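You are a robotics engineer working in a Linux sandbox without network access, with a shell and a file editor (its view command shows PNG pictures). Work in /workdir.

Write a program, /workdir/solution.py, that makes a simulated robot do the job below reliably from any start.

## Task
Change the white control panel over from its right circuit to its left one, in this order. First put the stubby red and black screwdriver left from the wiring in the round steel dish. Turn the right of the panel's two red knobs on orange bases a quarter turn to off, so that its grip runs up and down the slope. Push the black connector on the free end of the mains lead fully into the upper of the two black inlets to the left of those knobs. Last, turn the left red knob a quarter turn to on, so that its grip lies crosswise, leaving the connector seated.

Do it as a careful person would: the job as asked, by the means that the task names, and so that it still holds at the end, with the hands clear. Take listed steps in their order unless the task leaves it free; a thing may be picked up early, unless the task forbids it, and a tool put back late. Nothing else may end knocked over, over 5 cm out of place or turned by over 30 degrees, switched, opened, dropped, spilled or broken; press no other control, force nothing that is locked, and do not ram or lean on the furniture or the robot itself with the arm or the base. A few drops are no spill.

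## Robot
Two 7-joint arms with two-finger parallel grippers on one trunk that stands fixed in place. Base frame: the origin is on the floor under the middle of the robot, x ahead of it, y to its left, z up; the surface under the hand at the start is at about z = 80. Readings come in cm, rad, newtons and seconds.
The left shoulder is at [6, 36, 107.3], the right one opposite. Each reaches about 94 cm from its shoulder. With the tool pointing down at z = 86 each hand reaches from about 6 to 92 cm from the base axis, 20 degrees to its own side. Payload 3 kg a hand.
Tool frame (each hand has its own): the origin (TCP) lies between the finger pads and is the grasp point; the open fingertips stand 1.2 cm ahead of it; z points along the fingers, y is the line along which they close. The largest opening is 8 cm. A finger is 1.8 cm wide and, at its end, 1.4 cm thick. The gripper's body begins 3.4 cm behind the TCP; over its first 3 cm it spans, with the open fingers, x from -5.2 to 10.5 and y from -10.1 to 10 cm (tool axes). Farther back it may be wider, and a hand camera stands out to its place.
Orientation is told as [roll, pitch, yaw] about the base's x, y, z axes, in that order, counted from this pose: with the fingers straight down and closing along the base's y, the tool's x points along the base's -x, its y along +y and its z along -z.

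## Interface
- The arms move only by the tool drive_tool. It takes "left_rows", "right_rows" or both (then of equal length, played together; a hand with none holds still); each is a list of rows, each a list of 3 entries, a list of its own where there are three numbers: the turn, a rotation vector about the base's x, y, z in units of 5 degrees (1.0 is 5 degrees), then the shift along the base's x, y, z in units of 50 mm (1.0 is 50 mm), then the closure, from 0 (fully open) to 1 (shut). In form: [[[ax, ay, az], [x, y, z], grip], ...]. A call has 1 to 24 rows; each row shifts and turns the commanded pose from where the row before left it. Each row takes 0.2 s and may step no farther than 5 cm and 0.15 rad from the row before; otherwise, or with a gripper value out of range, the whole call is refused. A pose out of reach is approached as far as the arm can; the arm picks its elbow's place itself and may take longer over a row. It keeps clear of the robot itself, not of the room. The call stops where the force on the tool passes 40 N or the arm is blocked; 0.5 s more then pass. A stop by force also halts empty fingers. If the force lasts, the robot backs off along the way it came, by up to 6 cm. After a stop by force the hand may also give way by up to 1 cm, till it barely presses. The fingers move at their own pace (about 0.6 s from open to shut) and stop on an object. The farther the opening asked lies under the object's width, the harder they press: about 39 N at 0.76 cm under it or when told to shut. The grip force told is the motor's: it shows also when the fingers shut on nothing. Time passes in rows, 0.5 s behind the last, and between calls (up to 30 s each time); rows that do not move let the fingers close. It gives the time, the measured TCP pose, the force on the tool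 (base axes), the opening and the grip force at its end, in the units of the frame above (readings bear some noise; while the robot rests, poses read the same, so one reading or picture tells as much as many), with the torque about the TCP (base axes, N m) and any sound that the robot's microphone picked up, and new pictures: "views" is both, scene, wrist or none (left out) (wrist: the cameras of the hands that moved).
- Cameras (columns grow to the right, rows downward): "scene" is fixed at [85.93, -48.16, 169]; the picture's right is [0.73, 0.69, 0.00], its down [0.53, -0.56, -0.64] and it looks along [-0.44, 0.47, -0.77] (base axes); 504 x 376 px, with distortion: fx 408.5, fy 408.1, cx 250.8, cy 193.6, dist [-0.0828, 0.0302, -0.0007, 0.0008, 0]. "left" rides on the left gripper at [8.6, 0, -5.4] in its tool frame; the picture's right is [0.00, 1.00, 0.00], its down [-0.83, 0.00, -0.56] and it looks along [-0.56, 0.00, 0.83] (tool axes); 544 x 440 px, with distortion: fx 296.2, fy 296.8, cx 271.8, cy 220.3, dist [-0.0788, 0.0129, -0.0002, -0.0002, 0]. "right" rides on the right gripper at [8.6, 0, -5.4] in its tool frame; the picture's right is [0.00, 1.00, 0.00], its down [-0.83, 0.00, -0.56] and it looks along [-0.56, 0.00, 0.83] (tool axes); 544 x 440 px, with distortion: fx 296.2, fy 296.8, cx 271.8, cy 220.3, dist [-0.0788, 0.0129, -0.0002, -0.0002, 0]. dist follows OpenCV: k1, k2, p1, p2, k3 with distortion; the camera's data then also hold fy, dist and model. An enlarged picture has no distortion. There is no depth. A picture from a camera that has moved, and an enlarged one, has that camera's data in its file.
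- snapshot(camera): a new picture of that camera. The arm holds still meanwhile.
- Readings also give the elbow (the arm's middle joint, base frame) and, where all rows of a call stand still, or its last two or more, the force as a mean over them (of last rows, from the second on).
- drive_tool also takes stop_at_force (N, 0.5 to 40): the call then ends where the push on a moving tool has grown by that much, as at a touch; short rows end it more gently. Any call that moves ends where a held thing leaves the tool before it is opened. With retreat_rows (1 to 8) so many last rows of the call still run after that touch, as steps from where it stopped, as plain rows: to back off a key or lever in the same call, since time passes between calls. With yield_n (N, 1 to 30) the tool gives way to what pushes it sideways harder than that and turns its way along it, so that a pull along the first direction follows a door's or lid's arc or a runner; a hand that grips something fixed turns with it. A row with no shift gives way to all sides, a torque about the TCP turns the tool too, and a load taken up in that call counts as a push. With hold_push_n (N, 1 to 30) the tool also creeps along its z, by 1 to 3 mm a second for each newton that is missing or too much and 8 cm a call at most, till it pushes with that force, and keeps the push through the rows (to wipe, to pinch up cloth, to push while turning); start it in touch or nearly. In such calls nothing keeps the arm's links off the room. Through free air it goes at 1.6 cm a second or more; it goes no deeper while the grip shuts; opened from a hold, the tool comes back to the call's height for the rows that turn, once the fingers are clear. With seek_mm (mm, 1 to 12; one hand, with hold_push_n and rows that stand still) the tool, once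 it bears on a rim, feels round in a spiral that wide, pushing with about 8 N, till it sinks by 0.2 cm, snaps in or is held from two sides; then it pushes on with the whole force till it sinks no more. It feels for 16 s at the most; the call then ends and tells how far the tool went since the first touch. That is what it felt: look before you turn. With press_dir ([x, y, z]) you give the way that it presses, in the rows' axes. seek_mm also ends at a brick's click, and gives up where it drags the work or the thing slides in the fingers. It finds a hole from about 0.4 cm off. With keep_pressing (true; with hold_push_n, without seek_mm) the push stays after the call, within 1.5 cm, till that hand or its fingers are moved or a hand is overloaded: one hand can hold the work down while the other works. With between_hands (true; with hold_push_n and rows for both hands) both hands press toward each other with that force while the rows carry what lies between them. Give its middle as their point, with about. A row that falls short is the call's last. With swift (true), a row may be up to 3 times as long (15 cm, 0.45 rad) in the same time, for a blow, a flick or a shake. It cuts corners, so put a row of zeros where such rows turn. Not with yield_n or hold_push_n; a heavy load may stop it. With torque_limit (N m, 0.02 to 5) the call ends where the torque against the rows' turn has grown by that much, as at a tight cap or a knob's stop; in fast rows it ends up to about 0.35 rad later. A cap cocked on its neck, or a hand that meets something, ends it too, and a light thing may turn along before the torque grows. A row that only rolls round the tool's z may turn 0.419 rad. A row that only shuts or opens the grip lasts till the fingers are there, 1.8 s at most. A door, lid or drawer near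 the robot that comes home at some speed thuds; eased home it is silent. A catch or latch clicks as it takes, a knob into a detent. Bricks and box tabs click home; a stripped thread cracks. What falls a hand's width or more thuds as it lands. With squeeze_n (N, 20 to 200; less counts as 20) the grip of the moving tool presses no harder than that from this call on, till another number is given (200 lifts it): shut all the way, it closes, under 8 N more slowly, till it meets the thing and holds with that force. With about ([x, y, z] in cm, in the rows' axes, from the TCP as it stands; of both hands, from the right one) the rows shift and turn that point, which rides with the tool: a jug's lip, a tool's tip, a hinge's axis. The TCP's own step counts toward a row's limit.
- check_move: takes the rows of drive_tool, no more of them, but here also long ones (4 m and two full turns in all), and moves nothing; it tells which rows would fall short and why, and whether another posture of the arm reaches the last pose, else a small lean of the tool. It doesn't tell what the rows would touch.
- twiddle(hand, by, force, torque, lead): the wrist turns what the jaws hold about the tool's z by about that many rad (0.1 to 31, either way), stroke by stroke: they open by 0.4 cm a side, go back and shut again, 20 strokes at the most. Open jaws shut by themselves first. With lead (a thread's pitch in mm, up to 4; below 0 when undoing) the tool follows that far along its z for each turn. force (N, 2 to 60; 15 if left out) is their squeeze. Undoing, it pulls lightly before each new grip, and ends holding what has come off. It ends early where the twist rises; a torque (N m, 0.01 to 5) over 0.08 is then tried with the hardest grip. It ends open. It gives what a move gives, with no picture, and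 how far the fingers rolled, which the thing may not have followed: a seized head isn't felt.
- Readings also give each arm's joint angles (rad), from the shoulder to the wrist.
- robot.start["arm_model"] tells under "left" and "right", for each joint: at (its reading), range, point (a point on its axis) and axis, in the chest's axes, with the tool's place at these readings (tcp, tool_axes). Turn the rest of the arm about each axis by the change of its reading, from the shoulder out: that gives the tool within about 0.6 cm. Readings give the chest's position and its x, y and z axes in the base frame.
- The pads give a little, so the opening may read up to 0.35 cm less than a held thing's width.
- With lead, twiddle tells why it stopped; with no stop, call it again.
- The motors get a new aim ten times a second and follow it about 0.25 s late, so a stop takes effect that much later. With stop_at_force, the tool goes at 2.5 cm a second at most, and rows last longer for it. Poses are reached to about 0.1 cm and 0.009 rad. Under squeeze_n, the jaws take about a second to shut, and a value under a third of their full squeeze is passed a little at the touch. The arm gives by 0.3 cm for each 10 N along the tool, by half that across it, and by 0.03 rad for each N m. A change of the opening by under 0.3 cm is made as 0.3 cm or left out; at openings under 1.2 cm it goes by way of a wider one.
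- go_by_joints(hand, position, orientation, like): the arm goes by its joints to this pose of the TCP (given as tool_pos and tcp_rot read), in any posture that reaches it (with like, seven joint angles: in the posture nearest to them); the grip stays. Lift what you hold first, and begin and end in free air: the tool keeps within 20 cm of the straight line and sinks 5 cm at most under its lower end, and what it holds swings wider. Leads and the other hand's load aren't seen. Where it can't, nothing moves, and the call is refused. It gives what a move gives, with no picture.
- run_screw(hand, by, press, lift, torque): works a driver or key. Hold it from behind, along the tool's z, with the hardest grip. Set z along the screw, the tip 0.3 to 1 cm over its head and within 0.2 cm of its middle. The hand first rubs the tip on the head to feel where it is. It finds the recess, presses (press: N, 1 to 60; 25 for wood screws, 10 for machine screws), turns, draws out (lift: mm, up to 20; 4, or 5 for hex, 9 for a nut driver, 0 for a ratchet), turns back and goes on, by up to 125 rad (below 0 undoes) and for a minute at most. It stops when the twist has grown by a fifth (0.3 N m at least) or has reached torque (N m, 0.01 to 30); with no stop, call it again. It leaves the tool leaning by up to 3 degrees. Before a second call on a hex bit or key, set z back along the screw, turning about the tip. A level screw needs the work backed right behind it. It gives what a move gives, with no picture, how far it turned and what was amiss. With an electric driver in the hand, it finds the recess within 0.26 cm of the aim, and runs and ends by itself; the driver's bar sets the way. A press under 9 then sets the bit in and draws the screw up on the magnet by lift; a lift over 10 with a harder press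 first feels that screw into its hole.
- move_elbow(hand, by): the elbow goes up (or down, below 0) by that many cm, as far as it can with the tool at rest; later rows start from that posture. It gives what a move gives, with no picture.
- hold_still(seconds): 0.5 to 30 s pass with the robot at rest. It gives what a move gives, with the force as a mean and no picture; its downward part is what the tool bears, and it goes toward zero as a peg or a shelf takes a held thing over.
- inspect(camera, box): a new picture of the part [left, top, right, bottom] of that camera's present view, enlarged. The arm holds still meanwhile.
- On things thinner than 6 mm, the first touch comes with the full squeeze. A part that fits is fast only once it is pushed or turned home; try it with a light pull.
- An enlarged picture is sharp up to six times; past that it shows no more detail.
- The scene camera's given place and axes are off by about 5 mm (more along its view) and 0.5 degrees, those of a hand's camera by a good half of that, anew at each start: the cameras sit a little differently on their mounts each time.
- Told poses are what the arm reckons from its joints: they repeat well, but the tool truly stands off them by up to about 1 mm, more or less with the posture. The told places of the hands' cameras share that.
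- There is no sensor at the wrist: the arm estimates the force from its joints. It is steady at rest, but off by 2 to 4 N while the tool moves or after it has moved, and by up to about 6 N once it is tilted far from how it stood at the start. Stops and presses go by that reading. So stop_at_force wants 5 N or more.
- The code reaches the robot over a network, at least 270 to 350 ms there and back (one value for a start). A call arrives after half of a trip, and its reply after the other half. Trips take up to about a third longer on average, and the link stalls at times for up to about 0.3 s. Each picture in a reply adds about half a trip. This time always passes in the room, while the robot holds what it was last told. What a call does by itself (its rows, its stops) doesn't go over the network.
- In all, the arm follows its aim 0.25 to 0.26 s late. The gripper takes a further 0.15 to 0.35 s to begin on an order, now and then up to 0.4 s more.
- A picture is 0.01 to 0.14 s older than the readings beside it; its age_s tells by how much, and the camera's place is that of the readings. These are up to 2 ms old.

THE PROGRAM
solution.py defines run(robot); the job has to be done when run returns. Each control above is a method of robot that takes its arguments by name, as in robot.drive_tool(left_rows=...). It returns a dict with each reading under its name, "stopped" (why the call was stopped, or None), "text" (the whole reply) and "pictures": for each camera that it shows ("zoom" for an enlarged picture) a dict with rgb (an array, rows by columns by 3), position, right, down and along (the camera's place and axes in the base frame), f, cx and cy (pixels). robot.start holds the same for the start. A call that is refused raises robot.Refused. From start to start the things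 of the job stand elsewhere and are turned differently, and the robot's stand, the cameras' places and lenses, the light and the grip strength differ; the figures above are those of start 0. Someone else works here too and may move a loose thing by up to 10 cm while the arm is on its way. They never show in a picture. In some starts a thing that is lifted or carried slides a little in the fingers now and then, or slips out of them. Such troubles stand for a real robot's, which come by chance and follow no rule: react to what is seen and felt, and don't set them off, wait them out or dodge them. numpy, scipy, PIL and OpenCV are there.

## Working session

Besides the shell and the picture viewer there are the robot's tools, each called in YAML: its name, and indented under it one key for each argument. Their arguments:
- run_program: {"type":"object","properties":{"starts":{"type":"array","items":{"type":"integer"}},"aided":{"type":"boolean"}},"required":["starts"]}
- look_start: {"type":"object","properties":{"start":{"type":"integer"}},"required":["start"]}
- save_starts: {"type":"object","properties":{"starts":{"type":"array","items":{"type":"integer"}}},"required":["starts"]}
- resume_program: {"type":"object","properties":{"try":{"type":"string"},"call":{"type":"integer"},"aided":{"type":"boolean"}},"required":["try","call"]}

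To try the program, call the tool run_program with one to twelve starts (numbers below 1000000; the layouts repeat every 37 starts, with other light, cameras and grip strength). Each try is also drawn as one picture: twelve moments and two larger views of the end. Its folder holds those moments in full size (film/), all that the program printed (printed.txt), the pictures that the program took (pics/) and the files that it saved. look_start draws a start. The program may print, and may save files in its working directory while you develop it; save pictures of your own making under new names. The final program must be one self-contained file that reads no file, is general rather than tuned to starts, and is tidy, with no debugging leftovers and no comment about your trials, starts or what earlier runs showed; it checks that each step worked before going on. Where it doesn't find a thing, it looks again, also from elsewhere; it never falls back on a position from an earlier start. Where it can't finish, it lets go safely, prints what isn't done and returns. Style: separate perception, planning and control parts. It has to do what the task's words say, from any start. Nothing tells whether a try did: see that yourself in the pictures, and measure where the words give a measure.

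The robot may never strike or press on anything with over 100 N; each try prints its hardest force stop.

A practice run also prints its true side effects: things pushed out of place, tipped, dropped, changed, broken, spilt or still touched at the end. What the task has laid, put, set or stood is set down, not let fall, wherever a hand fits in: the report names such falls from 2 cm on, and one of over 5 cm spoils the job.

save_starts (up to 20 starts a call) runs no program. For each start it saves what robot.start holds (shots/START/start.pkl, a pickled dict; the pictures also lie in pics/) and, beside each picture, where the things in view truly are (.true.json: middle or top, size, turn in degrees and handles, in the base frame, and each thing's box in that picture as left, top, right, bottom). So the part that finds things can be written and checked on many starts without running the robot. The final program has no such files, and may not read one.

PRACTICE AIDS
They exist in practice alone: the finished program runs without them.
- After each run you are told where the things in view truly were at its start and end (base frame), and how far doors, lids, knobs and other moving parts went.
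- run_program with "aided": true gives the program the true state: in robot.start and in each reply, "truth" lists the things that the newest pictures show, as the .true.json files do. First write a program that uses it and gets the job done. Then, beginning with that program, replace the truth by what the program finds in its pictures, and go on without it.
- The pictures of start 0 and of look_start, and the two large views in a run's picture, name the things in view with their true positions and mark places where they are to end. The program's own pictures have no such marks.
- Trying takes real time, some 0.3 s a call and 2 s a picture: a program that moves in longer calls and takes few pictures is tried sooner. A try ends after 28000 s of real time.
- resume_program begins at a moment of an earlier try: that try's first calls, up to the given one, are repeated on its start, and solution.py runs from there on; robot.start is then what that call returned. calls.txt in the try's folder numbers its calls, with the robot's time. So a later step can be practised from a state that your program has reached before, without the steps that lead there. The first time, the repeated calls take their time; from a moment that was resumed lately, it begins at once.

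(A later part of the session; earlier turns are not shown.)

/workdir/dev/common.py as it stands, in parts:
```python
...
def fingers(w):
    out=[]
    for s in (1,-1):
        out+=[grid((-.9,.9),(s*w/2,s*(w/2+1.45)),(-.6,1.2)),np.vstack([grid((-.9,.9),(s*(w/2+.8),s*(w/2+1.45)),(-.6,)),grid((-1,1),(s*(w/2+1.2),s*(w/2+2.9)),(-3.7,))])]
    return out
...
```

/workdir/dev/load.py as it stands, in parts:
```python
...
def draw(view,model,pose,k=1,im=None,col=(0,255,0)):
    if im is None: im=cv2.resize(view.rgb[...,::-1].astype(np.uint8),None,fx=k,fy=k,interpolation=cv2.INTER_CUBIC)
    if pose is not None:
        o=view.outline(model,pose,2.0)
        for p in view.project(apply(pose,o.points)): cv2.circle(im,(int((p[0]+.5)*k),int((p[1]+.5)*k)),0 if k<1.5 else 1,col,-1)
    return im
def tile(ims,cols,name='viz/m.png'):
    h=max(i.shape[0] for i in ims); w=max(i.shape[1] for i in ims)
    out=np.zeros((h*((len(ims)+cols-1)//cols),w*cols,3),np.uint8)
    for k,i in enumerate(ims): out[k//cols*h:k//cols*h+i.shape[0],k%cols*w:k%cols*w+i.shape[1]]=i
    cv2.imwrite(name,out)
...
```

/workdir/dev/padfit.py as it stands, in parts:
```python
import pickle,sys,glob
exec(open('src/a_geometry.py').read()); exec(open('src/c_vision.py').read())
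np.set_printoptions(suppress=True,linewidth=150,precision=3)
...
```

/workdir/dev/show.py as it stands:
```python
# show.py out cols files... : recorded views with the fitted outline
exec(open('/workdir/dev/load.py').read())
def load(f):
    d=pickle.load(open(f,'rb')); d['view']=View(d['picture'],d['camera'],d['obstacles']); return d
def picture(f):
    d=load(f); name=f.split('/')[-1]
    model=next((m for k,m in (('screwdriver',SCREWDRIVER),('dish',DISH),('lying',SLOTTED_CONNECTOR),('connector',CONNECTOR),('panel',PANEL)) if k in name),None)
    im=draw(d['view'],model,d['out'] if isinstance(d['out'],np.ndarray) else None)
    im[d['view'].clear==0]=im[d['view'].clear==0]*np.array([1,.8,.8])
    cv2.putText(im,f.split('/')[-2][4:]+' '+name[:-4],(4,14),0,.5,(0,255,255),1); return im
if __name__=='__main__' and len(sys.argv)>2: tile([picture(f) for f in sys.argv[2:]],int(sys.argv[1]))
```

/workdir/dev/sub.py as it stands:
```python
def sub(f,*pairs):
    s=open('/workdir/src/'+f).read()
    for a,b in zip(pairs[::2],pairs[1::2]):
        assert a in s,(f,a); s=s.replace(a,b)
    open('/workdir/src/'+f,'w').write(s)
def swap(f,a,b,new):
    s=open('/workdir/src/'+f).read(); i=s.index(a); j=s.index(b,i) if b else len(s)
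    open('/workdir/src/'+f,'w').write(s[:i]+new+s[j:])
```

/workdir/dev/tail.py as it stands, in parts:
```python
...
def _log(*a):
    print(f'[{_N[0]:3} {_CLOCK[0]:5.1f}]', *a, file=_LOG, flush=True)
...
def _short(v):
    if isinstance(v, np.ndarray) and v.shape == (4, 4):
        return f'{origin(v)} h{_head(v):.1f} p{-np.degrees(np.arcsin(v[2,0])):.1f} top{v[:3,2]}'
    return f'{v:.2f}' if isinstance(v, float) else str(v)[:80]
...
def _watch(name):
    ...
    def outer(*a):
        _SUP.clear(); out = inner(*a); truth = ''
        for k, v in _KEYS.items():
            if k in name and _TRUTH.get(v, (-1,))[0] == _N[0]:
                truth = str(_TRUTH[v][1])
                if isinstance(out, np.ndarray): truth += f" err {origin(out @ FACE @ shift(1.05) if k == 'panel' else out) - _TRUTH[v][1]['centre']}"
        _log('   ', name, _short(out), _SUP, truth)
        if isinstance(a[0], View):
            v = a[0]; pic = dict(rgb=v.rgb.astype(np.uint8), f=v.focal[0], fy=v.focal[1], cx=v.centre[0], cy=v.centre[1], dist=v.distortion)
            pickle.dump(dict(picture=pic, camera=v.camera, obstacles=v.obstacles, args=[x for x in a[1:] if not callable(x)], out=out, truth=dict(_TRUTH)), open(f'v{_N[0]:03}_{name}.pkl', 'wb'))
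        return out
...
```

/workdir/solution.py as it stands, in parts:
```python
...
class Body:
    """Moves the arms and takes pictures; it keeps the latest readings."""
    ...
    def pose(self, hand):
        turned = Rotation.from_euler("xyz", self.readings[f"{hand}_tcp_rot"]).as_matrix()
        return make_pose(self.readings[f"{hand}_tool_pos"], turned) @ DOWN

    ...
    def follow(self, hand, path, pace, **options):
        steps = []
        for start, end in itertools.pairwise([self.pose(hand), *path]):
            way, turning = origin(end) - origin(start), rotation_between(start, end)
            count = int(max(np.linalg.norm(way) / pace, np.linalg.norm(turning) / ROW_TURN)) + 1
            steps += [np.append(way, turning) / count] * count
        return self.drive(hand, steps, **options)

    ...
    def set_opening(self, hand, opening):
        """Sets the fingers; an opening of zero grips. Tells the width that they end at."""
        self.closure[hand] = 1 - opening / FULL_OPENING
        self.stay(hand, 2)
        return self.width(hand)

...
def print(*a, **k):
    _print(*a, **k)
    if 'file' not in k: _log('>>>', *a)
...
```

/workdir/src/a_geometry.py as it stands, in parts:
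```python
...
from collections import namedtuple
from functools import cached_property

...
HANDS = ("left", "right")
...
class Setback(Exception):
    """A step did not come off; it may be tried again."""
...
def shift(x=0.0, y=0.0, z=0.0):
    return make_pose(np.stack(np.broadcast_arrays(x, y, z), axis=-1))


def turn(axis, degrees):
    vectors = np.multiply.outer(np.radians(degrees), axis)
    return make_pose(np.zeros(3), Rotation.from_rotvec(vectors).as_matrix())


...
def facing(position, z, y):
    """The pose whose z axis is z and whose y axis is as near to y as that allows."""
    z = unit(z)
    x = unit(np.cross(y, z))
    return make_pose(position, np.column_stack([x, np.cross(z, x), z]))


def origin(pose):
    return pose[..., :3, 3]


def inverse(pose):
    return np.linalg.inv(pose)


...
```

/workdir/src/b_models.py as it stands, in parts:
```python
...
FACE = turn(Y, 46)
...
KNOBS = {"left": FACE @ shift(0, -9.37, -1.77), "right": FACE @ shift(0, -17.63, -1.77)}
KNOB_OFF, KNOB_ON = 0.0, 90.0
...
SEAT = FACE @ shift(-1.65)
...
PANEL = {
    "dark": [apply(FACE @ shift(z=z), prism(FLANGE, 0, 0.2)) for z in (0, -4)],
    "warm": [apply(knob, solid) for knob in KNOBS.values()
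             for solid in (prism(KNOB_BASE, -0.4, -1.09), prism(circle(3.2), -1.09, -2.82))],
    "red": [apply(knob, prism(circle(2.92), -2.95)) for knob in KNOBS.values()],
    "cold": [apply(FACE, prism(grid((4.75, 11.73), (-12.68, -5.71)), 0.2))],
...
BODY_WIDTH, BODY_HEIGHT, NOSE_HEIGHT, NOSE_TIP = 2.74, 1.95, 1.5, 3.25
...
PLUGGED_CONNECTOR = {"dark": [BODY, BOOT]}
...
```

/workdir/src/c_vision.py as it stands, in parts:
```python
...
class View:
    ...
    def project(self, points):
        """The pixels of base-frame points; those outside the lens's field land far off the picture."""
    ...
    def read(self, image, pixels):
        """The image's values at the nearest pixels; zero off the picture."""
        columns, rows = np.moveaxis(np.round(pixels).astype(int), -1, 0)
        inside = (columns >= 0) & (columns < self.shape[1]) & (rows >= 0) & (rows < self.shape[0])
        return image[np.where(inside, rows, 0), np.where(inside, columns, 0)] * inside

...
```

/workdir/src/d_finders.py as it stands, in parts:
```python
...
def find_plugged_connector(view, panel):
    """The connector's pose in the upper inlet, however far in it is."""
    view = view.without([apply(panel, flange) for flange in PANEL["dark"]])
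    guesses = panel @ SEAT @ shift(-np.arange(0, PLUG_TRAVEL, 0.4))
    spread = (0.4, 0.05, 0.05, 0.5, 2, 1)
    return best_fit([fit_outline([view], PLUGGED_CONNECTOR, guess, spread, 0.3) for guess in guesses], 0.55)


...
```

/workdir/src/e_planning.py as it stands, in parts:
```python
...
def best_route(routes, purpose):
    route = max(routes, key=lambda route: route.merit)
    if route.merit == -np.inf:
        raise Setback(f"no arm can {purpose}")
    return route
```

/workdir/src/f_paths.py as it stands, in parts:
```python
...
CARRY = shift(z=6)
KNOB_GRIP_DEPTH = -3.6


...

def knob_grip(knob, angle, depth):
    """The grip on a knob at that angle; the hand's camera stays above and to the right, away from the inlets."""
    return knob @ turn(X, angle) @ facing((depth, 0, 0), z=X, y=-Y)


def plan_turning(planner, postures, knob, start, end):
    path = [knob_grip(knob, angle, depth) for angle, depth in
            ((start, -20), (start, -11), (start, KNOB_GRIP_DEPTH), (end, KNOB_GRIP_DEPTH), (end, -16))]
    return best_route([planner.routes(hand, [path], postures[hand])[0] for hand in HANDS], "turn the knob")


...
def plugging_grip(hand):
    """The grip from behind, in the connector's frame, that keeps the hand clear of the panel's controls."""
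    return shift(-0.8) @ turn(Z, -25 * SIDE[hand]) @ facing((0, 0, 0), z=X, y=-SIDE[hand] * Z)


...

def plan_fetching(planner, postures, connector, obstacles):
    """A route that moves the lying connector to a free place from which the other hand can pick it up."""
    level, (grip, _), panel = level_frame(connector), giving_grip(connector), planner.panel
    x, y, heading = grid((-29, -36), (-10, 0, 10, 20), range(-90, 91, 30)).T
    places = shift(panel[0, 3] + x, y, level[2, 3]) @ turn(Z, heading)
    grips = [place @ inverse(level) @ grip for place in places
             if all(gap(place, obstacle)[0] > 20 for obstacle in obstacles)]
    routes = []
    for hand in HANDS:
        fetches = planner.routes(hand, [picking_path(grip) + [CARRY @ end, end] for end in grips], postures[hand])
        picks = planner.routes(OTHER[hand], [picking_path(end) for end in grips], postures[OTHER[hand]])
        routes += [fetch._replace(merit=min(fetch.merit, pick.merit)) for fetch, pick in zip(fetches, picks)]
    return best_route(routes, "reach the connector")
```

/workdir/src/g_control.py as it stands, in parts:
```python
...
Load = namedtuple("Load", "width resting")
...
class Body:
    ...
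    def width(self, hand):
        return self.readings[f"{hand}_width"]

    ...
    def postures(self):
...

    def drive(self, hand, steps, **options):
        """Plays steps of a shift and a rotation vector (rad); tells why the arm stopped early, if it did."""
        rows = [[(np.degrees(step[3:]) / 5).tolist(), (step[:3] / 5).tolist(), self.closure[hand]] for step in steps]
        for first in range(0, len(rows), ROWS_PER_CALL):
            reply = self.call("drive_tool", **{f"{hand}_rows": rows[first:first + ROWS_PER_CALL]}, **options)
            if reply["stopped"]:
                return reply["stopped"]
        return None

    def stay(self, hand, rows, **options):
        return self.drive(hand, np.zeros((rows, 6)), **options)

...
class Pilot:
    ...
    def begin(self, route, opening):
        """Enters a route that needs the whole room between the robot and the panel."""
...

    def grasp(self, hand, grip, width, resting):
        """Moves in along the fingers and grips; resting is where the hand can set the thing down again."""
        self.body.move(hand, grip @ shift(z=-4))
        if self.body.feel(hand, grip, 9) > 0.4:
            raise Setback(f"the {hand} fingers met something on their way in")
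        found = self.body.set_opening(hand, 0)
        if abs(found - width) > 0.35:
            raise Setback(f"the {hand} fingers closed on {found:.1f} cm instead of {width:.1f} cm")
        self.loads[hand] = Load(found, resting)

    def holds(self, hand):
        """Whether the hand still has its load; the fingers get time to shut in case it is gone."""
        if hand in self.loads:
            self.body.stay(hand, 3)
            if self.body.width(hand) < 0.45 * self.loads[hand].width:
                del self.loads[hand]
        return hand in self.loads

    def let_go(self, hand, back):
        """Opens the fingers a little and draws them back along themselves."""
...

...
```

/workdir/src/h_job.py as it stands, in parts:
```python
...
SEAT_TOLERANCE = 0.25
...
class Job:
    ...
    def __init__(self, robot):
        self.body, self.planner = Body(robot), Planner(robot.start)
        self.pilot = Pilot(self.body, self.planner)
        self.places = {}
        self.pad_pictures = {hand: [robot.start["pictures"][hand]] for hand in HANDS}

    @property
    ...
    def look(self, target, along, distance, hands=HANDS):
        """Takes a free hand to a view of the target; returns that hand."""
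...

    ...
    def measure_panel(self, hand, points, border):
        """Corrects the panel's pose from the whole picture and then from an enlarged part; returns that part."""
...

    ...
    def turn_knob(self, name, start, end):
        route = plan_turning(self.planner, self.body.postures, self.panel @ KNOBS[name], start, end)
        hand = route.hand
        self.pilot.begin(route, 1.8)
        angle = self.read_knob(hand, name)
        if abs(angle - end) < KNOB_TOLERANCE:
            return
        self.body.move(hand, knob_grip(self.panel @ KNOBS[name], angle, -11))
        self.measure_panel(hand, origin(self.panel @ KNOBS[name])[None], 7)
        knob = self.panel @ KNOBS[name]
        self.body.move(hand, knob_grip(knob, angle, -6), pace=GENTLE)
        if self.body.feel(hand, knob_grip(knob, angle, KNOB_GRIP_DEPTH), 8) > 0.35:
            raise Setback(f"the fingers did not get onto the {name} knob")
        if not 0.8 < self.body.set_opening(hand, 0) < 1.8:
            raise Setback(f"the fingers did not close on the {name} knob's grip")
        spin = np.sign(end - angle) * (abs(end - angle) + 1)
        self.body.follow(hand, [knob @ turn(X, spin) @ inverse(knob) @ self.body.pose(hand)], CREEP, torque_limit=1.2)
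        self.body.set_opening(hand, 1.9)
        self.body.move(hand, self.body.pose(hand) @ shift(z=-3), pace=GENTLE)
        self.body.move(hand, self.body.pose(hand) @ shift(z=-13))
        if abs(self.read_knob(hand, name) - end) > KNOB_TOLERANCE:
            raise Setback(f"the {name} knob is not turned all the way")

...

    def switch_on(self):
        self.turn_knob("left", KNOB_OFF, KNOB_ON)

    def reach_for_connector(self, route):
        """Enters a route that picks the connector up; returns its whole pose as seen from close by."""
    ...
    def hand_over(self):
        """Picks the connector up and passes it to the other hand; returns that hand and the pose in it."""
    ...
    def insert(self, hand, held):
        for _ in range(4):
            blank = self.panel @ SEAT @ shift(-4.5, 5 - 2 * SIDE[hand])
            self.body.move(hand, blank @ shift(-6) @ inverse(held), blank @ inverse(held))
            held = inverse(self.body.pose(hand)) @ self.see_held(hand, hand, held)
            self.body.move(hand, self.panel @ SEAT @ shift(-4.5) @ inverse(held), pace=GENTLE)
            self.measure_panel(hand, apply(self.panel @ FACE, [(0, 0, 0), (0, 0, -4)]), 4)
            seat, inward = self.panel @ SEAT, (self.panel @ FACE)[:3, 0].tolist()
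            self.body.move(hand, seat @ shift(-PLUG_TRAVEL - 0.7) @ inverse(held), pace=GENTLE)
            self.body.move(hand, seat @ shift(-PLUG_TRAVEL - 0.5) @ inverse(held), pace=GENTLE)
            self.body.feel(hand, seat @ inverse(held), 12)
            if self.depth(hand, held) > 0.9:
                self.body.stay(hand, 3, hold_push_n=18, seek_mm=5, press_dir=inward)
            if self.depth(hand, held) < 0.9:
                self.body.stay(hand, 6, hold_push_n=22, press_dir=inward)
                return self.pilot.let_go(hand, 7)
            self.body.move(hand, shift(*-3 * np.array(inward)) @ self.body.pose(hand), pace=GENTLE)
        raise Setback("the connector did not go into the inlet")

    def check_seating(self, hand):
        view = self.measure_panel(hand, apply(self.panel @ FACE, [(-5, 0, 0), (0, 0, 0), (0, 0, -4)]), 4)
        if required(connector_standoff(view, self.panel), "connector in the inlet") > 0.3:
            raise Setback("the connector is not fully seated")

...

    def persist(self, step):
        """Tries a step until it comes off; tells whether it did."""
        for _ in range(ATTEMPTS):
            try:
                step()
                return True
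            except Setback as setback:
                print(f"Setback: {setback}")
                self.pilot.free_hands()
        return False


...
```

```bash
cd /workdir && python - <<'E'
exec(open('dev/sub.py').read())
swap('f_paths.py','def knob_grip','def plan_turning','''def knob_grip(knob, angle, back=0):
    """The grip on a knob at that angle, drawn back along the fingers.

    The hand leans away from the inlets and the lead, and its camera stays above and to the right.
    """
    return knob @ turn(X, angle) @ shift(-2.9) @ turn(Z, 7) @ facing((-0.7 - back, 0, 0), z=X, y=-Y)


''')
swap('f_paths.py','    path = [knob_grip(knob, angle, depth)','    return best_route([planner.routes(hand, [path]','''    path = [knob_grip(knob, angle, back) for angle, back in ((start, 16), (start, 7), (start, 0), (end, 0), (end, 13))]
''')
sub('f_paths.py','KNOB_GRIP_DEPTH = -3.6\n','','''def plan_fetching(''','''def plan_pushing(planner, postures, connector):
    """A route to the grip on the connector that stands in the inlet."""
    routes = [planner.routes(hand, [[connector @ plugging_grip(hand) @ shift(z=-back) for back in (14, 0)]],
                             postures[hand])[0] for hand in HANDS]
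    return best_route(routes, "reach the inlet")


def plan_fetching(''')
sub('g_control.py','''            if reply["stopped"]:
                return reply["stopped"]
        return None
''','''            if reply["stopped"] and "left the tool" in reply["stopped"]:
                raise Setback(f"what the {hand} hand held slipped out")
            if reply["stopped"]:
                return reply["stopped"]
        return None
''','''    def grasp(self, hand, grip, width, resting):
        """Moves in along the fingers and grips; resting is where the hand can set the thing down again."""''','''    def grasp(self, hand, grip, width, resting=None):
        """Moves in along the fingers and grips; resting is where the hand can set a loose thing down again."""''','''        self.loads[hand] = Load(found, resting)
''','''        if resting is not None:
            self.loads[hand] = Load(found, resting)
''','''            self.body.stay(hand, 3)
            if self.body.width(hand) < 0.45''','''            with suppress(Setback):
                self.body.stay(hand, 3)
            if self.body.width(hand) < 0.45''')
sub('a_geometry.py','from functools','from contextlib import suppress\nfrom functools')
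sub('h_job.py','knob_grip(self.panel @ KNOBS[name], angle, -11)','knob_grip(self.panel @ KNOBS[name], angle, 7)',
 'knob_grip(knob, angle, -6)','knob_grip(knob, angle, 2.4)','knob_grip(knob, angle, KNOB_GRIP_DEPTH)','knob_grip(knob, angle)',
 '''    def switch_on(self):
        self.turn_knob("left", KNOB_OFF, KNOB_ON)

''','','''        self.places = {}
''','''        self.places = {}
        self.seated = False
''','''                self.body.stay(hand, 6, hold_push_n=22, press_dir=inward)
                return self.pilot.let_go(hand, 7)
''','''                return self.press_home(hand)
''')
swap('h_job.py','    def check_seating','    def persist','''    def press_home(self, hand):
        self.body.stay(hand, 10, hold_push_n=22, press_dir=(self.panel @ FACE)[:3, 0].tolist())
        self.pilot.let_go(hand, 12)

    def reseat(self, standoff):
        """Takes hold of the connector where it stands part way in the inlet, and presses it home."""
        route = plan_pushing(self.planner, self.body.postures, self.panel @ SEAT @ shift(-standoff))
        self.pilot.begin(route, 3.6)
        self.measure_panel(route.hand, origin(self.panel)[None], 7)
        self.pilot.grasp(route.hand, self.panel @ SEAT @ shift(-standoff) @ plugging_grip(route.hand), BODY_HEIGHT)
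        self.press_home(route.hand)

    def standoff(self):
        """How far the connector stands out of its seat, seen from aside; None where it is not in the inlet."""
        seat = self.panel @ SEAT
        hand = self.look(origin(seat), seat[:3, :3] @ (0.72, 0.66, -0.2), 26)
        connector = find_plugged_connector(self.measure_panel(hand, origin(seat)[None], 6), self.panel)
        standoff = None if connector is None else -(inverse(self.panel @ SEAT) @ connector)[0, 3]
        self.seated = standoff is not None and standoff < SEAT_TOLERANCE
        return standoff

    def check_seating(self):
        self.standoff()
        if not self.seated:
            raise Setback("the connector is not fully seated")

    def plug_in(self):
        standoff = self.standoff() if self.places.get("connector") is None else None
        if self.seated:
            return
        if standoff is None:
            self.insert(*self.hand_over())
        else:
            self.reseat(standoff)
        self.check_seating()

    def switch_on(self):
        """Turns the left knob on; a connector that came loose is plugged in again with that knob off."""
        if not self.seated:
            self.turn_knob("left", KNOB_ON, KNOB_OFF)
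            self.plug_in()
        self.turn_knob("left", KNOB_OFF, KNOB_ON)
        self.check_seating()

''')
E
python - <<'E'
s=open('/workdir/dev/tail.py').read()
s=s.replace("""        _log('   ', name, _short(out), _SUP, truth)""","""        if 'plugged' in name and out is not None: truth += f' standoff {-(inverse(a[1] @ SEAT) @ out)[0, 3]:.2f}'
        _log('   ', name, _short(out), _SUP, truth)""")
open('/workdir/dev/tail.py','w').write(s)
E
./build.sh dev
```

```text
1409 solution.py
```

run_program:
  starts: [0,7]
  aided: true

```text
start 0: the program ran to its end; ended at 553 s after 268 calls; force stops 0; side effects: none; picture: runs/016_start0/film.png
truly, at the start (base frame, cm): stubby screwdriver middle [24.4, -9.1, 81.6], turned 99.0 degrees; steel parts dish middle [28.9, -32.8, 82.1], turned 91.0 degrees; right isolator knob middle [74.1, -22.6, 100.6], turned to 90.0 degrees (shut 0.0, open 90.0); mains lead connector middle [47.8, 24.4, 81.0], turned 0.0 degrees; upper power inlet middle [77.4, -4.9, 99.6], turned -90.0 degrees; left isolator knob middle [74.0, -14.3, 100.6], turned to 0.0 degrees (shut 0.0, open 90.0); first selector knob middle [80.0, 3.6, 105.3], turned to 0.0 degrees (shut 0.0, open 45.0); first breaker switch middle [85.2, 4.4, 109.5], turned to -0.0 degrees (shut 0.0, open 76.0); second breaker switch middle [85.2, 2.6, 109.5], turned to -0.0 degrees (shut 0.0, open 76.0); third breaker switch middle [85.2, 0.8, 109.5], turned to -0.0 degrees (shut 0.0, open 76.0); fourth breaker switch middle [85.2, -1.0, 109.5], turned to -0.0 degrees (shut 0.0, open 76.0); second selector knob middle [80.0, -3.1, 105.3], turned to 0.0 degrees (shut 0.0, open 45.0); fifth breaker switch middle [85.2, -2.8, 109.5],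 turned to -0.0 degrees (shut 0.0, open 76.0); sixth breaker switch middle [85.2, -4.6, 109.5], turned to -0.0 degrees (shut 0.0, open 76.0); seventh breaker switch middle [85.2, -6.4, 109.5], turned to -0.0 degrees (shut 0.0, open 76.0); fifth selector knob middle [80.0, -23.2, 105.3], turned to 0.0 degrees (shut 0.0, open 45.0)
truly, at the end (base frame, cm): stubby screwdriver middle [28.8, -32.8, 83.0], turned 97.0 degrees; steel parts dish middle [28.9, -32.8, 82.1], turned 91.0 degrees; right isolator knob middle [74.1, -22.6, 100.6], turned to -0.0 degrees (shut 0.0, open 90.0); mains lead connector middle [75.4, -4.9, 101.6], turned -91.0 degrees; upper power inlet middle [77.4, -4.9, 99.6], turned -90.0 degrees; left isolator knob middle [74.0, -14.3, 100.5], turned to 89.3 degrees (shut 0.0, open 90.0)
truly, parts that move: right isolator knob turns from 0 (shut) to 90 (open) degrees: 90 at the start, -0 to 90 on the way, -0 at the end; left isolator knob turns from 0 (shut) to 90 (open) degrees: 0 at the start, 0 to 90 on the way, 89.3 at the end; first selector knob turns from 0 (shut) to 45 (open) degrees: 0 at the start, 0 to 0 on the way, 0 at the end; first breaker switch turns from 0 (shut) to 76 (open) degrees: -0 at the start, -0 to -0 on the way, -0 at the end; second breaker switch turns from 0 (shut) to 76 (open) degrees: -0 at the start, -0 to -0 on the way, -0 at the end; third breaker switch turns from 0 (shut) to 76 (open) degrees: -0 at the start, -0 to -0 on the way, -0 at the end; fourth breaker switch turns from 0 (shut) to 76 (open) degrees: -0 at the start, -0 to -0 on the way, -0 at the end; second selector knob turns from 0 (shut) to 45 (open) degrees: 0 at the start, 0 to 0 on the way, 0 at the end
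Setback: the connector is not fully seated
Setback: the connector is not fully seated
Setback: the connector is not fully seated
Setback: the right hand did not arrive (out of reach)
The job is done.
calls 268 clock 553.0 real 696

start 7: the program ran to its end; ended at 602 s after 234 calls; force stops 0; side effects: none; picture: runs/016_start7/film.png
truly, at the start (base frame, cm): stubby screwdriver middle [30.9, 38.9, 81.6], turned -83.0 degrees; steel parts dish middle [33.0, 3.6, 82.1], turned 62.0 degrees; right isolator knob middle [79.1, 7.4, 100.6], turned to 90.0 degrees (shut 0.0, open 90.0); mains lead connector middle [52.8, 54.4, 81.0], turned 0.0 degrees; upper power inlet middle [82.4, 25.1, 99.6], turned -90.0 degrees; left isolator knob middle [79.0, 15.7, 100.6], turned to 0.0 degrees (shut 0.0, open 90.0); fifth selector knob middle [85.0, 6.8, 105.3], turned to 0.0 degrees (shut 0.0, open 45.0); fourth selector knob middle [85.0, 13.5, 105.3], turned to 0.0 degrees (shut 0.0, open 45.0)
truly, at the end (base frame, cm): stubby screwdriver middle [33.0, 3.6, 83.0], turned -142.0 degrees; steel parts dish middle [33.0, 3.6, 82.1], turned 62.0 degrees; right isolator knob middle [79.1, 7.4, 100.6], turned to -0.0 degrees (shut 0.0, open 90.0); mains lead connector middle [43.1, 33.7, 81.0], turned -45.0 degrees; upper power inlet middle [82.4, 25.1, 99.6], turned -90.0 degrees; left isolator knob middle [79.0, 15.7, 100.6], turned to 0.0 degrees (shut 0.0, open 90.0)
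truly, parts that move: right isolator knob turns from 0 (shut) to 90 (open) degrees: 90 at the start, -0 to 90 on the way, -0 at the end; left isolator knob turns from 0 (shut) to 90 (open) degrees: 0 at the start, 0 to 0 on the way, 0 at the end; fifth selector knob turns from 0 (shut) to 45 (open) degrees: 0 at the start, 0 to 0 on the way, 0 at the end; fourth selector knob turns from 0 (shut) to 45 (open) degrees: 0 at the start, 0 to 0 on the way, 0 at the end; third selector knob turns from 0 (shut) to 45 (open) degrees: 0 at the start, 0 to 0 on the way, 0 at the end; earth leakage switch turns from 0 (shut) to 76 (open) degrees: -0 at the start, -0 to -0 on the way, -0 at the end; twelfth breaker switch turns from 0 (shut) to 76 (open) degrees: -0 at the start, -0 to -0 on the way, -0 at the end; eleventh breaker switch turns from 0 (shut) to 76 (open) degrees: -0 at the start, -0 to -0 on the way, -0 at the end
Setback: the connector was not seen
Setback: the connector has moved
Setback: the connector has moved
Setback: the connector has moved
Setback: the connector has moved
Setback: the connector has moved
Setback: the connector has moved
Setback: the connector has moved
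Not done: plug the connector into the upper inlet; turn the left knob on
calls 234 clock 602.0 real 721
```

```bash
cd /workdir && cat > dev/lg.sh <<'E'
#!/bin/bash
# lg.sh run from to : compact log
awk -v a=$2 -v b=$3 '{n=substr($0,2,3)+0; if(n>=a&&n<=b) print}' /workdir/runs/$1/log.txt | sed -E "s/top\[[^]]*\]//; s/stopped in row ([0-9]+) \((left|right) hand\)/r\1/; s/'centre': //; s/'//g; s/ +/ /g; s/the force on the tool changed by as much.*/force/" | cut -c1-${4:-190}
E
chmod +x dev/lg.sh; grep -n "plugged\|>>>" runs/016_start0/log.txt | sed -E "s/top\[[^]]*\]//" | cut -c1-220; dev/lg.sh 016_start0 62 125 | grep -v refine_panel
```

```text
88:[ 78 172.2]     find_plugged_connector [ 75.49  -4.84 101.55] h0.5 p44.6  [[(0.91, 80), (0.91, 80)]] {'centre': [75.4, -4.9, 101.6], 'yaw': -89.0, 'tilt': 45} err [ 0.09  0.06 -0.05] standoff 0.19
114:[101 215.9]     find_plugged_connector [ 75.37  -4.84 101.72] h-0.3 p44.7  [[(0.93, 82), (0.93, 82)]] {'centre': [75.4, -4.8, 101.6], 'yaw': -91.0, 'tilt': 46} err [-0.03 -0.04  0.12] standoff 0.33
115:[101 215.9] >>> Setback: the connector is not fully seated
142:[125 261.1]     find_plugged_connector [ 75.39  -4.85 101.72] h-0.2 p44.4  [[(0.91, 82), (0.91, 82)]] {'centre': [75.4, -4.8, 101.6], 'yaw': -91.0, 'tilt': 46} err [-0.01 -0.05  0.12] standoff 0.34
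160:[142 300.3]     find_plugged_connector [ 75.43  -4.86 101.67] h0.0 p44.8  [[(0.93, 82), (0.93, 81)]] {'centre': [75.4, -4.8, 101.6], 'yaw': -91.0, 'tilt': 45} err [ 0.03 -0.06  0.07] standoff 0.26
161:[142 300.3] >>> Setback: the connector is not fully seated
175:[154 323.0]     find_plugged_connector [ 75.45  -4.84 101.65] h-0.1 p44.8  [[(0.93, 80), (0.93, 80)]] {'centre': [75.4, -4.8, 101.6], 'yaw': -91.0, 'tilt': 45} err [ 0.05 -0.04  0.05] standoff 0.24
201:[177 366.5]     find_plugged_connector [ 75.41  -4.87 101.69] h-0.1 p44.6  [[(0.93, 80), (0.93, 80)]] {'centre': [75.4, -4.8, 101.6], 'yaw': -91.0, 'tilt': 46} err [ 0.01 -0.07  0.09] standoff 0.28
202:[177 366.5] >>> Setback: the connector is not fully seated
229:[201 410.4]     find_plugged_connector [ 75.37  -4.88 101.67] h-0.1 p44.3  [[(0.93, 81), (0.93, 80)]] {'centre': [75.4, -4.8, 101.5], 'yaw': -91.0, 'tilt': 46} err [-0.03 -0.08  0.17] standoff 0.29
242:[213 439.2] >>> Setback: the right hand did not arrive (out of reach)
256:[225 460.9]     find_plugged_connector [ 75.4   -4.86 101.63] h-0.0 p44.1  [[(0.93, 81), (0.91, 82)]] {'centre': [75.4, -4.9, 101.5], 'yaw': -91.0, 'tilt': 46} err [0.   0.04 0.13] standoff 0.26
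274:[242 500.3]     find_plugged_connector [ 75.42  -4.84 101.65] h-0.1 p44.8  [[(0.93, 80), (0.93, 80)]] {'centre': [75.4, -4.9, 101.6], 'yaw': -91.0, 'tilt': 45} err [0.02 0.06 0.05] standoff 0.24
300:[265 544.8]     find_plugged_connector [ 75.41  -4.87 101.66] h-0.1 p44.5  [[(0.92, 79), (0.92, 79)]] {'centre': [75.4, -4.9, 101.6], 'yaw': -91.0, 'tilt': 46} err [0.01 0.03 0.06] standoff 0.24
304:[268 553.0] >>> The job is done.
[ 62 136.7] insert drive r [ 71.77 2.02 105.38] F [-1.2 -3. 1.9] T0.27 w 1.95 
[ 63 136.7] find_held_connector [ 72.25 2.16 104.87] h-0.2 p45.8 [[(0.88, 112)]] {[72.4, 2.2, 104.8], yaw: -89.0, tilt: 44} err [-0.15 -0.04 0.07]
[ 64 140.0] insert drive r [ 71.84 -5.06 105.19] F [ 0.6 -2.5 1.5] T0.35 w 1.95 
[ 67 143.2] insert drive r [ 73.49 -5.22 103.68] F [-1.4 -2.1 0.5] T0.17 w 1.95 
[ 68 144.3] insert drive r [ 73.56 -5.14 103.54] F [-1.1 -2.1 0.3] T0.34 w 1.95 
[ 69 146.0] insert drive r stop_at_force=12 [ 73.82 -5.23 103.3 ] F [-1.4 -1.1 0.7] T0.19 w 1.95 STOP r4: the force on the tool changed by as muc 
[ 70 155.4] insert drive r hold_push_n=18 seek_mm=5 [ 74.86 -5.1 102.17] F [-2.9 -3.8 1.7] T0.30 w 1.95 STOP r3: it sank and bears again, or is held fro [the right tool went since the first 
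[ 71 158.3] press_home drive r hold_push_n=22 [ 74.9 -5.09 102.15] F [-16.6 -5.4 11. ] T0.31 w 1.95 
[ 72 161.0] press_home drive r [ 74.86 -5.09 102.17] F [-0.5 -2.9 0.6] T0.32 w 3.43 
[ 73 163.6] press_home drive r [ 67.99 -10.57 109.06] F [-0.9 -2.6 1.3] T0.21 w 3.43 
[ 74 166.9] look go_by r [ 33.93 -57.01 124.03] F [ 0.6 -0.5 0.8] T0.11 w 3.43 
[ 75 170.1] look go_by r [ 73.26 -16.12 114.44] F [-0.1 -1.1 2.9] T0.16 w 3.43 
[ 76 172.2] look drive r [ 73.25 -16.14 114.44] F [-0.1 -1.3 2.9] T0.17 w 8.01 
[ 78 172.2] find_plugged_connector [ 75.49 -4.84 101.55] h0.5 p44.6 [[(0.91, 80), (0.91, 80)]] {[75.4, -4.9, 101.6], yaw: -89.0, tilt: 45} err [ 0.09 0.06 -0.05] standoff 0.19
[ 79 176.0] turn_knob drive r [ 71.25 -19.13 121.46] F [-0.3 -0.3 1.6] T0.29 w 8.01 
[ 80 179.3] turn_knob go_by r [ 33.96 -57.03 124.04] F [-0.1 -0.7 0.7] T0.05 w 8.01 
[ 81 183.3] turn_knob go_by r [ 61.98 -16.25 112.99] F [-1.4 -1.9 1.4] T0.29 w 8.01 
[ 82 185.4] turn_knob drive r [ 61.97 -16.26 113. ] F [-1.7 -1.5 1.1] T0.36 w 1.82 
[ 84 185.4] knob_angle -1.1690407 [] 
[ 85 188.9] turn_knob drive r [ 68.09 -15.29 106.68] F [-0.5 -1.2 0.2] T0.19 w 1.82 
[ 88 192.4] turn_knob drive r [ 71.19 -14.64 103.5 ] F [-0.2 -1.3 1.4] T0.15 w 1.82 
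[ 89 195.0] turn_knob drive r stop_at_force=8 [ 72.9 -14.43 101.7 ] F [ 0.5 -1.9 2. ] T0.32 w 1.82 
[ 90 196.7] turn_knob drive r [ 72.9 -14.48 101.7 ] F [-0.9 -1.9 2.8] T0.70 w 1.48 
[ 91 200.8] turn_knob drive r torque_limit=1.2 [ 72.72 -14.33 101.6 ] F [-3.2 -4.1 2.6] T0.31 w 1.43 [heard: click]
[ 92 202.2] turn_knob drive r [ 72.64 -14.3 101.5 ] F [-3.9 -3.6 1.4] T0.26 w 1.95 
[ 93 204.0] turn_knob drive r [ 70.52 -14.32 103.34] F [-1. -1.7 1.1] T0.39 w 1.92 
[ 94 206.1] turn_knob drive r [ 60.41 -14.34 111.59] F [ 0.3 -0.8 0.5] T0.27 w 1.92 
[ 96 206.1] knob_angle 90.39859 [] 
[ 97 210.7] look go_by r [ 33.94 -57.05 124.03] F [-0.2 -0.3 0.7] T0.21 w 1.92 
[ 98 214.0] look go_by r [ 73.06 -15.91 114.51] F [-0.1 -1.1 2.4] T0.05 w 1.92 
[ 99 215.9] look drive r [ 73.05 -15.92 114.51] F [ 0. -1. 2.6] T0.06 w 7.96 
[101 215.9] find_plugged_connector [ 75.37 -4.84 101.72] h-0.3 p44.7 [[(0.93, 82), (0.93, 82)]] {[75.4, -4.8, 101.6], yaw: -91.0, tilt: 46} err [-0.03 -0.04 0.12] standoff 0.33
[101 215.9] >>> Setback: the connector is not fully seated
[102 219.2] persist drive r [ 73.05 -15.92 114.51] F [ 0. -1. 2.6] T0.07 w 7.96 
[103 220.8] persist drive r [ 74.25 -19.15 119.44] F [ 1.2 -1.6 1.2] T0.22 w 7.96 
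[104 224.2] persist go_by r [ 33.98 -57.05 123.96] F [ 0.9 -1.7 0.8] T0.21 w 7.96 
[105 227.3] turn_knob go_by r [ 60.5 -14.18 111.61] F [ 0.2 -0.8 1.3] T0.17 w 7.96 
[106 229.2] turn_knob drive r [ 60.44 -14.22 111.68] F [ 0.1 -1. 1.2] T0.21 w 1.77 
[108 229.2] knob_angle 90.28793 [] 
[109 232.4] turn_knob drive r [ 67.29 -14.29 106.12] F [-1.5 -1.7 1.8] T0.23 w 1.77 
[112 236.0] turn_knob drive r [ 70.96 -14.27 103.17] F [ 0. -1.8 0.6] T0.16 w 1.77 
[113 238.5] turn_knob drive r stop_at_force=8 [ 72.76 -14.29 101.75] F [-0.3 -2.1 2.6] T0.44 w 1.77 
[114 240.2] turn_knob drive r [ 72.66 -14.29 101.67] F [-4.4 -3.4 1.7] T0.28 w 1.38 
[115 244.0] turn_knob drive r torque_limit=1.2 [ 72.78 -14.46 101.8 ] F [-7.3 0.5 1.9] T0.85 w 1.35 [heard: click]
[116 246.5] turn_knob drive r [ 72.78 -14.46 101.8 ] F [ 0.1 -0.8 3.5] T0.19 w 1.87 
[117 248.2] turn_knob drive r [ 70.87 -14.9 104.04] F [-0.3 -0.7 0.3] T0.10 w 1.87 
[118 250.2] turn_knob drive r [ 61.91 -16.54 113.35] F [-0.1 -0.9 1.9] T0.25 w 1.87 
[120 250.2] knob_angle -0.99108505 [] 
[121 256.0] look go_by r [ 33.98 -57. 124.03] F [0.5 0.3 0.7] T0.09 w 1.87 
[122 259.2] look go_by r [ 73.1 -15.97 114.39] F [ 0.4 -2. 0.8] T0.13 w 1.87 
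[123 261.1] look drive r [ 73.09 -16. 114.41] F [ 0. -2.2 1.3] T0.08 w 8.01 
[125 261.1] find_plugged_connector [ 75.39 -4.85 101.72] h-0.2 p44.4 [[(0.91, 82), (0.91, 82)]] {[75.4, -4.8, 101.6], yaw: -91.0, tilt: 46} err [-0.01 -0.05 0.12] standoff 0.34
```

```bash
cd /workdir && sed -i "s/('lying',SLOTTED_CONNECTOR),/('lying',SLOTTED_CONNECTOR),('plugged',PLUGGED_CONNECTOR),/" dev/show.py && python - <<'E'
exec(open('/workdir/dev/show.py').read().split("if __name__")[0])
ims=[]
for n in ('078','101'):
    d=load(f'runs/016_start0/v{n}_find_plugged_connector.pkl'); v=d['view']; panel=d['args'][0]
    v.rgb=255*(v.rgb/255)**0.6
    im=draw(v,PLUGGED_CONNECTOR,d['out'],3); im=draw(v,{'dark':PANEL['dark']},panel,3,im,(0,0,255))
    c=(v.project(origin(d['out'])[None])[0]*3).astype(int)
    ims.append(im[c[1]-330:c[1]+330,c[0]-330:c[0]+330])
tile(ims,2)
E
dev/lg.sh 016_start0 126 142 | grep -v refine_panel; dev/lg.sh 016_start0 202 214 | grep -v refine_panel
```

```text
[126 264.9] reseat drive r [ 71.09 -19.03 121.47] F [ 0.8 -1.7 2.6] T0.09 w 8.01 
[127 268.1] reseat go_by r [ 34.01 -57.04 124. ] F [ 1.4 -0.6 1.6] T0.40 w 8.01 
[128 271.3] reseat go_by r [ 66.04 -10.77 111.44] F [ 0.2 -2.1 1.4] T0.28 w 8.01 
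[129 273.4] reseat drive r [ 66.02 -10.78 111.44] F [-0.6 -1.4 1.7] T0.23 w 3.61 
[132 276.9] reseat drive r [ 72.28 -6.67 104.75] F [-0.5 -2.5 2.7] T0.31 w 3.61 
[133 280.6] reseat drive r stop_at_force=9 [ 74.85 -4.96 102.33] F [-1.2 -2.2 0.5] T0.06 w 3.61 
[134 282.3] reseat drive r [ 74.83 -4.99 102.28] F [-2.4 -3.1 1.2] T0.34 w 1.95 
[135 285.3] press_home drive r hold_push_n=22 [ 74.85 -4.97 102.27] F [-18.7 -6.3 11.4] T0.33 w 1.95 
[136 287.6] press_home drive r [ 74.82 -4.99 102.28] F [-0.6 -2.2 0.9] T0.31 w 3.46 
[137 290.2] press_home drive r [ 67.96 -10.19 109.41] F [-0.1 -1.4 2.1] T0.27 w 3.46 
[138 294.2] look go_by r [ 34.14 -56.99 123.96] F [0. 0. 2.3] T0.39 w 3.46 
[139 297.5] look go_by r [ 73.38 -15.97 114.26] F [ 0.9 -2. 2.3] T0.17 w 3.46 
[140 300.3] look drive r [ 73.32 -16.04 114.32] F [ 1.1 -1.9 1.8] T0.11 w 8.01 
[142 300.3] find_plugged_connector [ 75.43 -4.86 101.67] h0.0 p44.8 [[(0.93, 82), (0.93, 81)]] {[75.4, -4.8, 101.6], yaw: -91.0, tilt: 45} err [ 0.03 -0.06 0.07] standoff 0.26
[142 300.3] >>> Setback: the connector is not fully seated
[202 414.2] reseat drive r [ 71.03 -18.98 121.46] F [ 1.3 -1.8 1.5] T0.23 w 7.98 
[203 417.4] reseat go_by r [ 33.97 -57.04 123.97] F [ 0.8 -0.9 0.9] T0.13 w 7.98 
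[204 420.5] reseat go_by r [ 65.99 -10.72 111.33] F [-0.9 -1.1 2. ] T0.13 w 7.98 
[205 422.4] reseat drive r [ 65.99 -10.75 111.36] F [-0.7 -1.2 2. ] T0.14 w 3.64 
[208 425.8] reseat drive r [ 72.43 -6.63 104.82] F [-0.9 -2.5 2.3] T0.36 w 3.64 
[209 429.5] reseat drive r stop_at_force=9 [ 74.76 -4.94 102.12] F [ 0.1 -2. 2. ] T0.26 w 3.64 
[210 431.2] reseat drive r [ 74.8 -4.98 102.17] F [ 0.9 -2.8 3.1] T0.32 w 1.95 
[211 434.0] press_home drive r hold_push_n=22 [ 74.85 -4.95 102.16] F [-17. -5.6 14.9] T0.19 w 1.95 
[212 436.6] press_home drive r [ 74.83 -4.97 102.17] F [-0.3 -1.4 1.8] T0.13 w 3.43 
[213 439.2] press_home drive r [ 67.96 -10.18 109.17] F [ 0.7 -1.8 1.5] T0.36 w 3.43 
[213 439.2] >>> Setback: the right hand did not arrive (out of reach)
[214 440.7] persist drive r [ 67.95 -10.21 109.29] F [ 0.3 -1.7 1.5] T0.28 w 4.94 
```

View /workdir/viz/m.png

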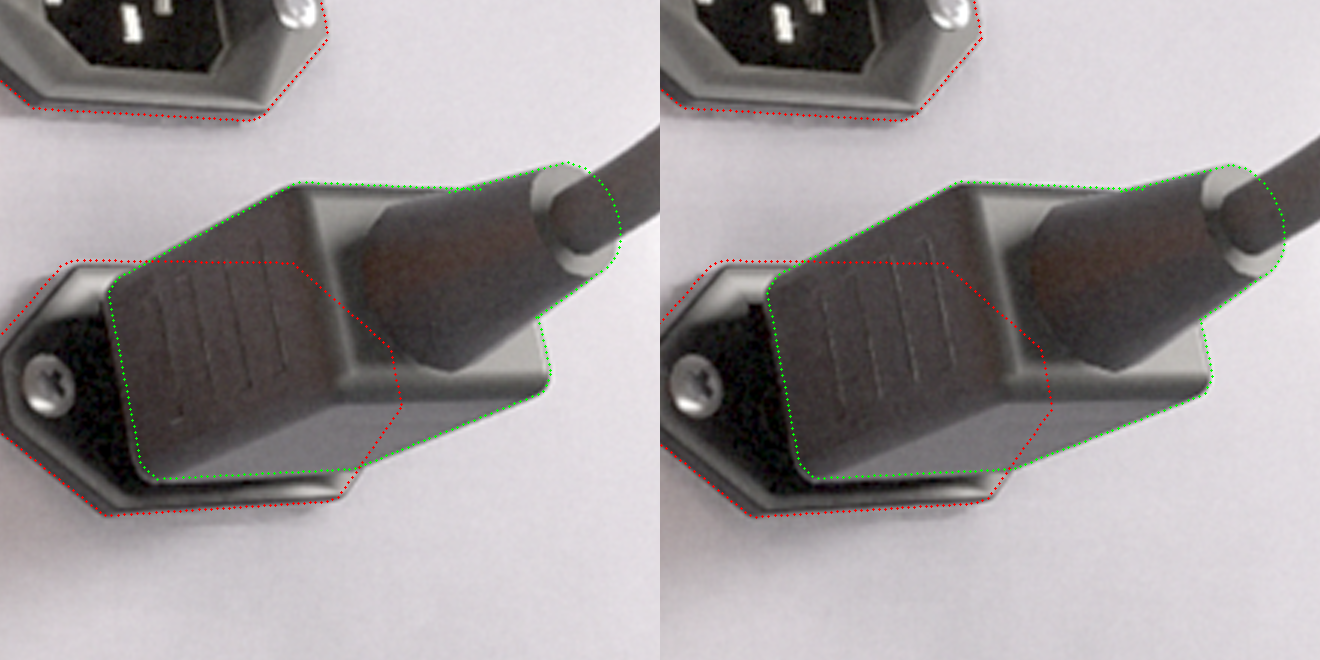

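```bash
cd /workdir && grep -n "hold_push" runs/016_start0/calls.txt | cut -c1-150 | head -3; sed -n 1,4p runs/016_start0/calls.txt | cut -c1-200; cat src/[a-g]_*.py > solution.py; cat >> solution.py <<'E'

def run(robot):
    np.set_printoptions(suppress=True, precision=2)
    b = Body(robot); h = 'right'; b.closure[h] = 1.0
    inward = FACE[:3, 0]; p0 = origin(b.pose(h))
    def tell(s):
        r = robot.snapshot(camera='right'); t = r['truth']; t = t.get('things') if isinstance(t, dict) else t
        print(s, 'along %.3f' % ((origin(b.pose(h)) - p0) @ inward), 'F %.1f' % (np.array(b.readings['right_ft_force']) @ inward), [(x['centre'], x['tilt']) for x in t if 'connector' in x['name']], [l for l in b.readings['text'].split('\n') if 'heard' in l])
    tell('start')
    for f in (10, 16, 22, 26, 30):
        b.stay(h, 12, hold_push_n=f, press_dir=inward.tolist()); tell(f)
    for k in range(3):
        b.follow(h, [shift(*0.4 * inward) @ b.pose(h)], 0.2); tell('row')
    b.set_opening(h, 3.4); tell('open')
E
```

```text
1 2.9 s go_by_joints
2 3.3 s snapshot
3 7.6 s go_by_joints
4 7.9 s snapshot
```

```bash
cd /workdir && sed -n 68,72p runs/016_start0/calls.txt | cut -c1-200
```

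```text
68 144.3 s drive_tool
69 146.0 s drive_tool
70 155.4 s drive_tool
71 158.3 s drive_tool
72 161.0 s drive_tool
```

resume_program:
  try: "016_start0"
  call: 70
  aided: true

```text
start 0: the program ran to its end; ended at 185 s after 19 calls; force stops 1, the hardest at 40 N; side effects: none; picture: runs/017_start0/film.png
truly, at the start (base frame, cm): stubby screwdriver middle [24.4, -9.1, 81.6], turned 99.0 degrees; steel parts dish middle [28.9, -32.8, 82.1], turned 91.0 degrees; right isolator knob middle [74.1, -22.6, 100.6], turned to 90.0 degrees (shut 0.0, open 90.0); mains lead connector middle [47.8, 24.4, 81.0], turned 0.0 degrees; upper power inlet middle [77.4, -4.9, 99.6], turned -90.0 degrees; left isolator knob middle [74.0, -14.3, 100.6], turned to 0.0 degrees (shut 0.0, open 90.0); first selector knob middle [80.0, 3.6, 105.3], turned to 0.0 degrees (shut 0.0, open 45.0); first breaker switch middle [85.2, 4.4, 109.5], turned to -0.0 degrees (shut 0.0, open 76.0); second breaker switch middle [85.2, 2.6, 109.5], turned to -0.0 degrees (shut 0.0, open 76.0); third breaker switch middle [85.2, 0.8, 109.5], turned to -0.0 degrees (shut 0.0, open 76.0); fourth breaker switch middle [85.2, -1.0, 109.5], turned to -0.0 degrees (shut 0.0, open 76.0); second selector knob middle [80.0, -3.1, 105.3], turned to 0.0 degrees (shut 0.0, open 45.0); fifth breaker switch middle [85.2, -2.8, 109.5], turned to -0.0 degrees (shut 0.0, open 76.0); sixth breaker switch middle [85.2, -4.6, 109.5], turned to -0.0 degrees (shut 0.0, open 76.0); seventh breaker switch middle [85.2, -6.4, 109.5], turned to -0.0 degrees (shut 0.0, open 76.0); fifth selector knob middle [80.0, -23.2, 105.3], turned to 0.0 degrees (shut 0.0, open 45.0)
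truly, at the end (base frame, cm): stubby screwdriver middle [28.8, -32.8, 83.0], turned 97.0 degrees; steel parts dish middle [28.9, -32.8, 82.1], turned 91.0 degrees; right isolator knob middle [74.1, -22.6, 100.6], turned to -0.0 degrees (shut 0.0, open 90.0); mains lead connector middle [75.5, -4.9, 101.5], turned -90.0 degrees; upper power inlet middle [77.4, -4.9, 99.6], turned -90.0 degrees; left isolator knob middle [74.0, -14.3, 100.6], turned to 0.0 degrees (shut 0.0, open 90.0); second selector knob middle [80.0, -3.1, 105.3], turned to 0.0 degrees (shut 0.0, open 45.0); third selector knob middle [80.0, -9.8, 105.3], turned to 0.0 degrees (shut 0.0, open 45.0); first selector knob middle [80.0, 3.6, 105.3], turned to 0.0 degrees (shut 0.0, open 45.0); sixth breaker switch middle [85.2, -4.6, 109.5], turned to -0.0 degrees (shut 0.0, open 76.0); seventh breaker switch middle [85.2, -6.4, 109.5], turned to -0.0 degrees (shut 0.0, open 76.0); fifth breaker switch middle [85.2, -2.8, 109.5], turned to -0.0 degrees (shut 0.0, open 76.0); fourth selector knob middle [80.0, -16.5, 105.3], turned to 0.0 degrees (shut 0.0, open 45.0); eighth breaker switch middle [85.2, -8.2, 109.5], turned to -0.0 degrees (shut 0.0, open 76.0); fourth breaker switch middle [85.2, -1.0, 109.5], turned to -0.0 degrees (shut 0.0, open 76.0); ninth breaker switch middle [85.2, -10.0, 109.5], turned to -0.0 degrees (shut 0.0, open 76.0)
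truly, parts that move: right isolator knob turns from 0 (shut) to 90 (open) degrees: 90 at the start, -0 to 90 on the way, -0 at the end; left isolator knob turns from 0 (shut) to 90 (open) degrees: 0 at the start, 0 to 0 on the way, 0 at the end; first selector knob turns from 0 (shut) to 45 (open) degrees: 0 at the start, 0 to 0 on the way, 0 at the end; first breaker switch turns from 0 (shut) to 76 (open) degrees: -0 at the start, -0 to -0 on the way, -0 at the end; second breaker switch turns from 0 (shut) to 76 (open) degrees: -0 at the start, -0 to -0 on the way, -0 at the end; third breaker switch turns from 0 (shut) to 76 (open) degrees: -0 at the start, -0 to -0 on the way, -0 at the end; fourth breaker switch turns from 0 (shut) to 76 (open) degrees: -0 at the start, -0 to -0 on the way, -0 at the end; second selector knob turns from 0 (shut) to 45 (open) degrees: 0 at the start, 0 to 0 on the way, 0 at the end
start along 0.000 F -3.2 [([75.4, -4.9, 101.6], 45)] []
10 along 0.007 F -9.5 [([75.5, -4.9, 101.6], 45)] []
16 along 0.021 F -15.8 [([75.5, -4.9, 101.6], 45)] []
22 along 0.049 F -22.1 [([75.5, -4.9, 101.6], 45)] []
26 along 0.156 F -24.8 [([75.5, -4.9, 101.5], 44)] ['heard: snap']
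30 along 0.170 F -28.5 [([75.5, -4.9, 101.5], 44)] []
row along 0.170 F -6.3 [([75.5, -4.9, 101.5], 44)] []
row along 0.170 F -15.2 [([75.5, -4.9, 101.5], 44)] []
row along 0.170 F -23.9 [([75.5, -4.9, 101.5], 44)] []
open along 0.177 F -1.2 [([75.5, -4.9, 101.5], 44)] []
```

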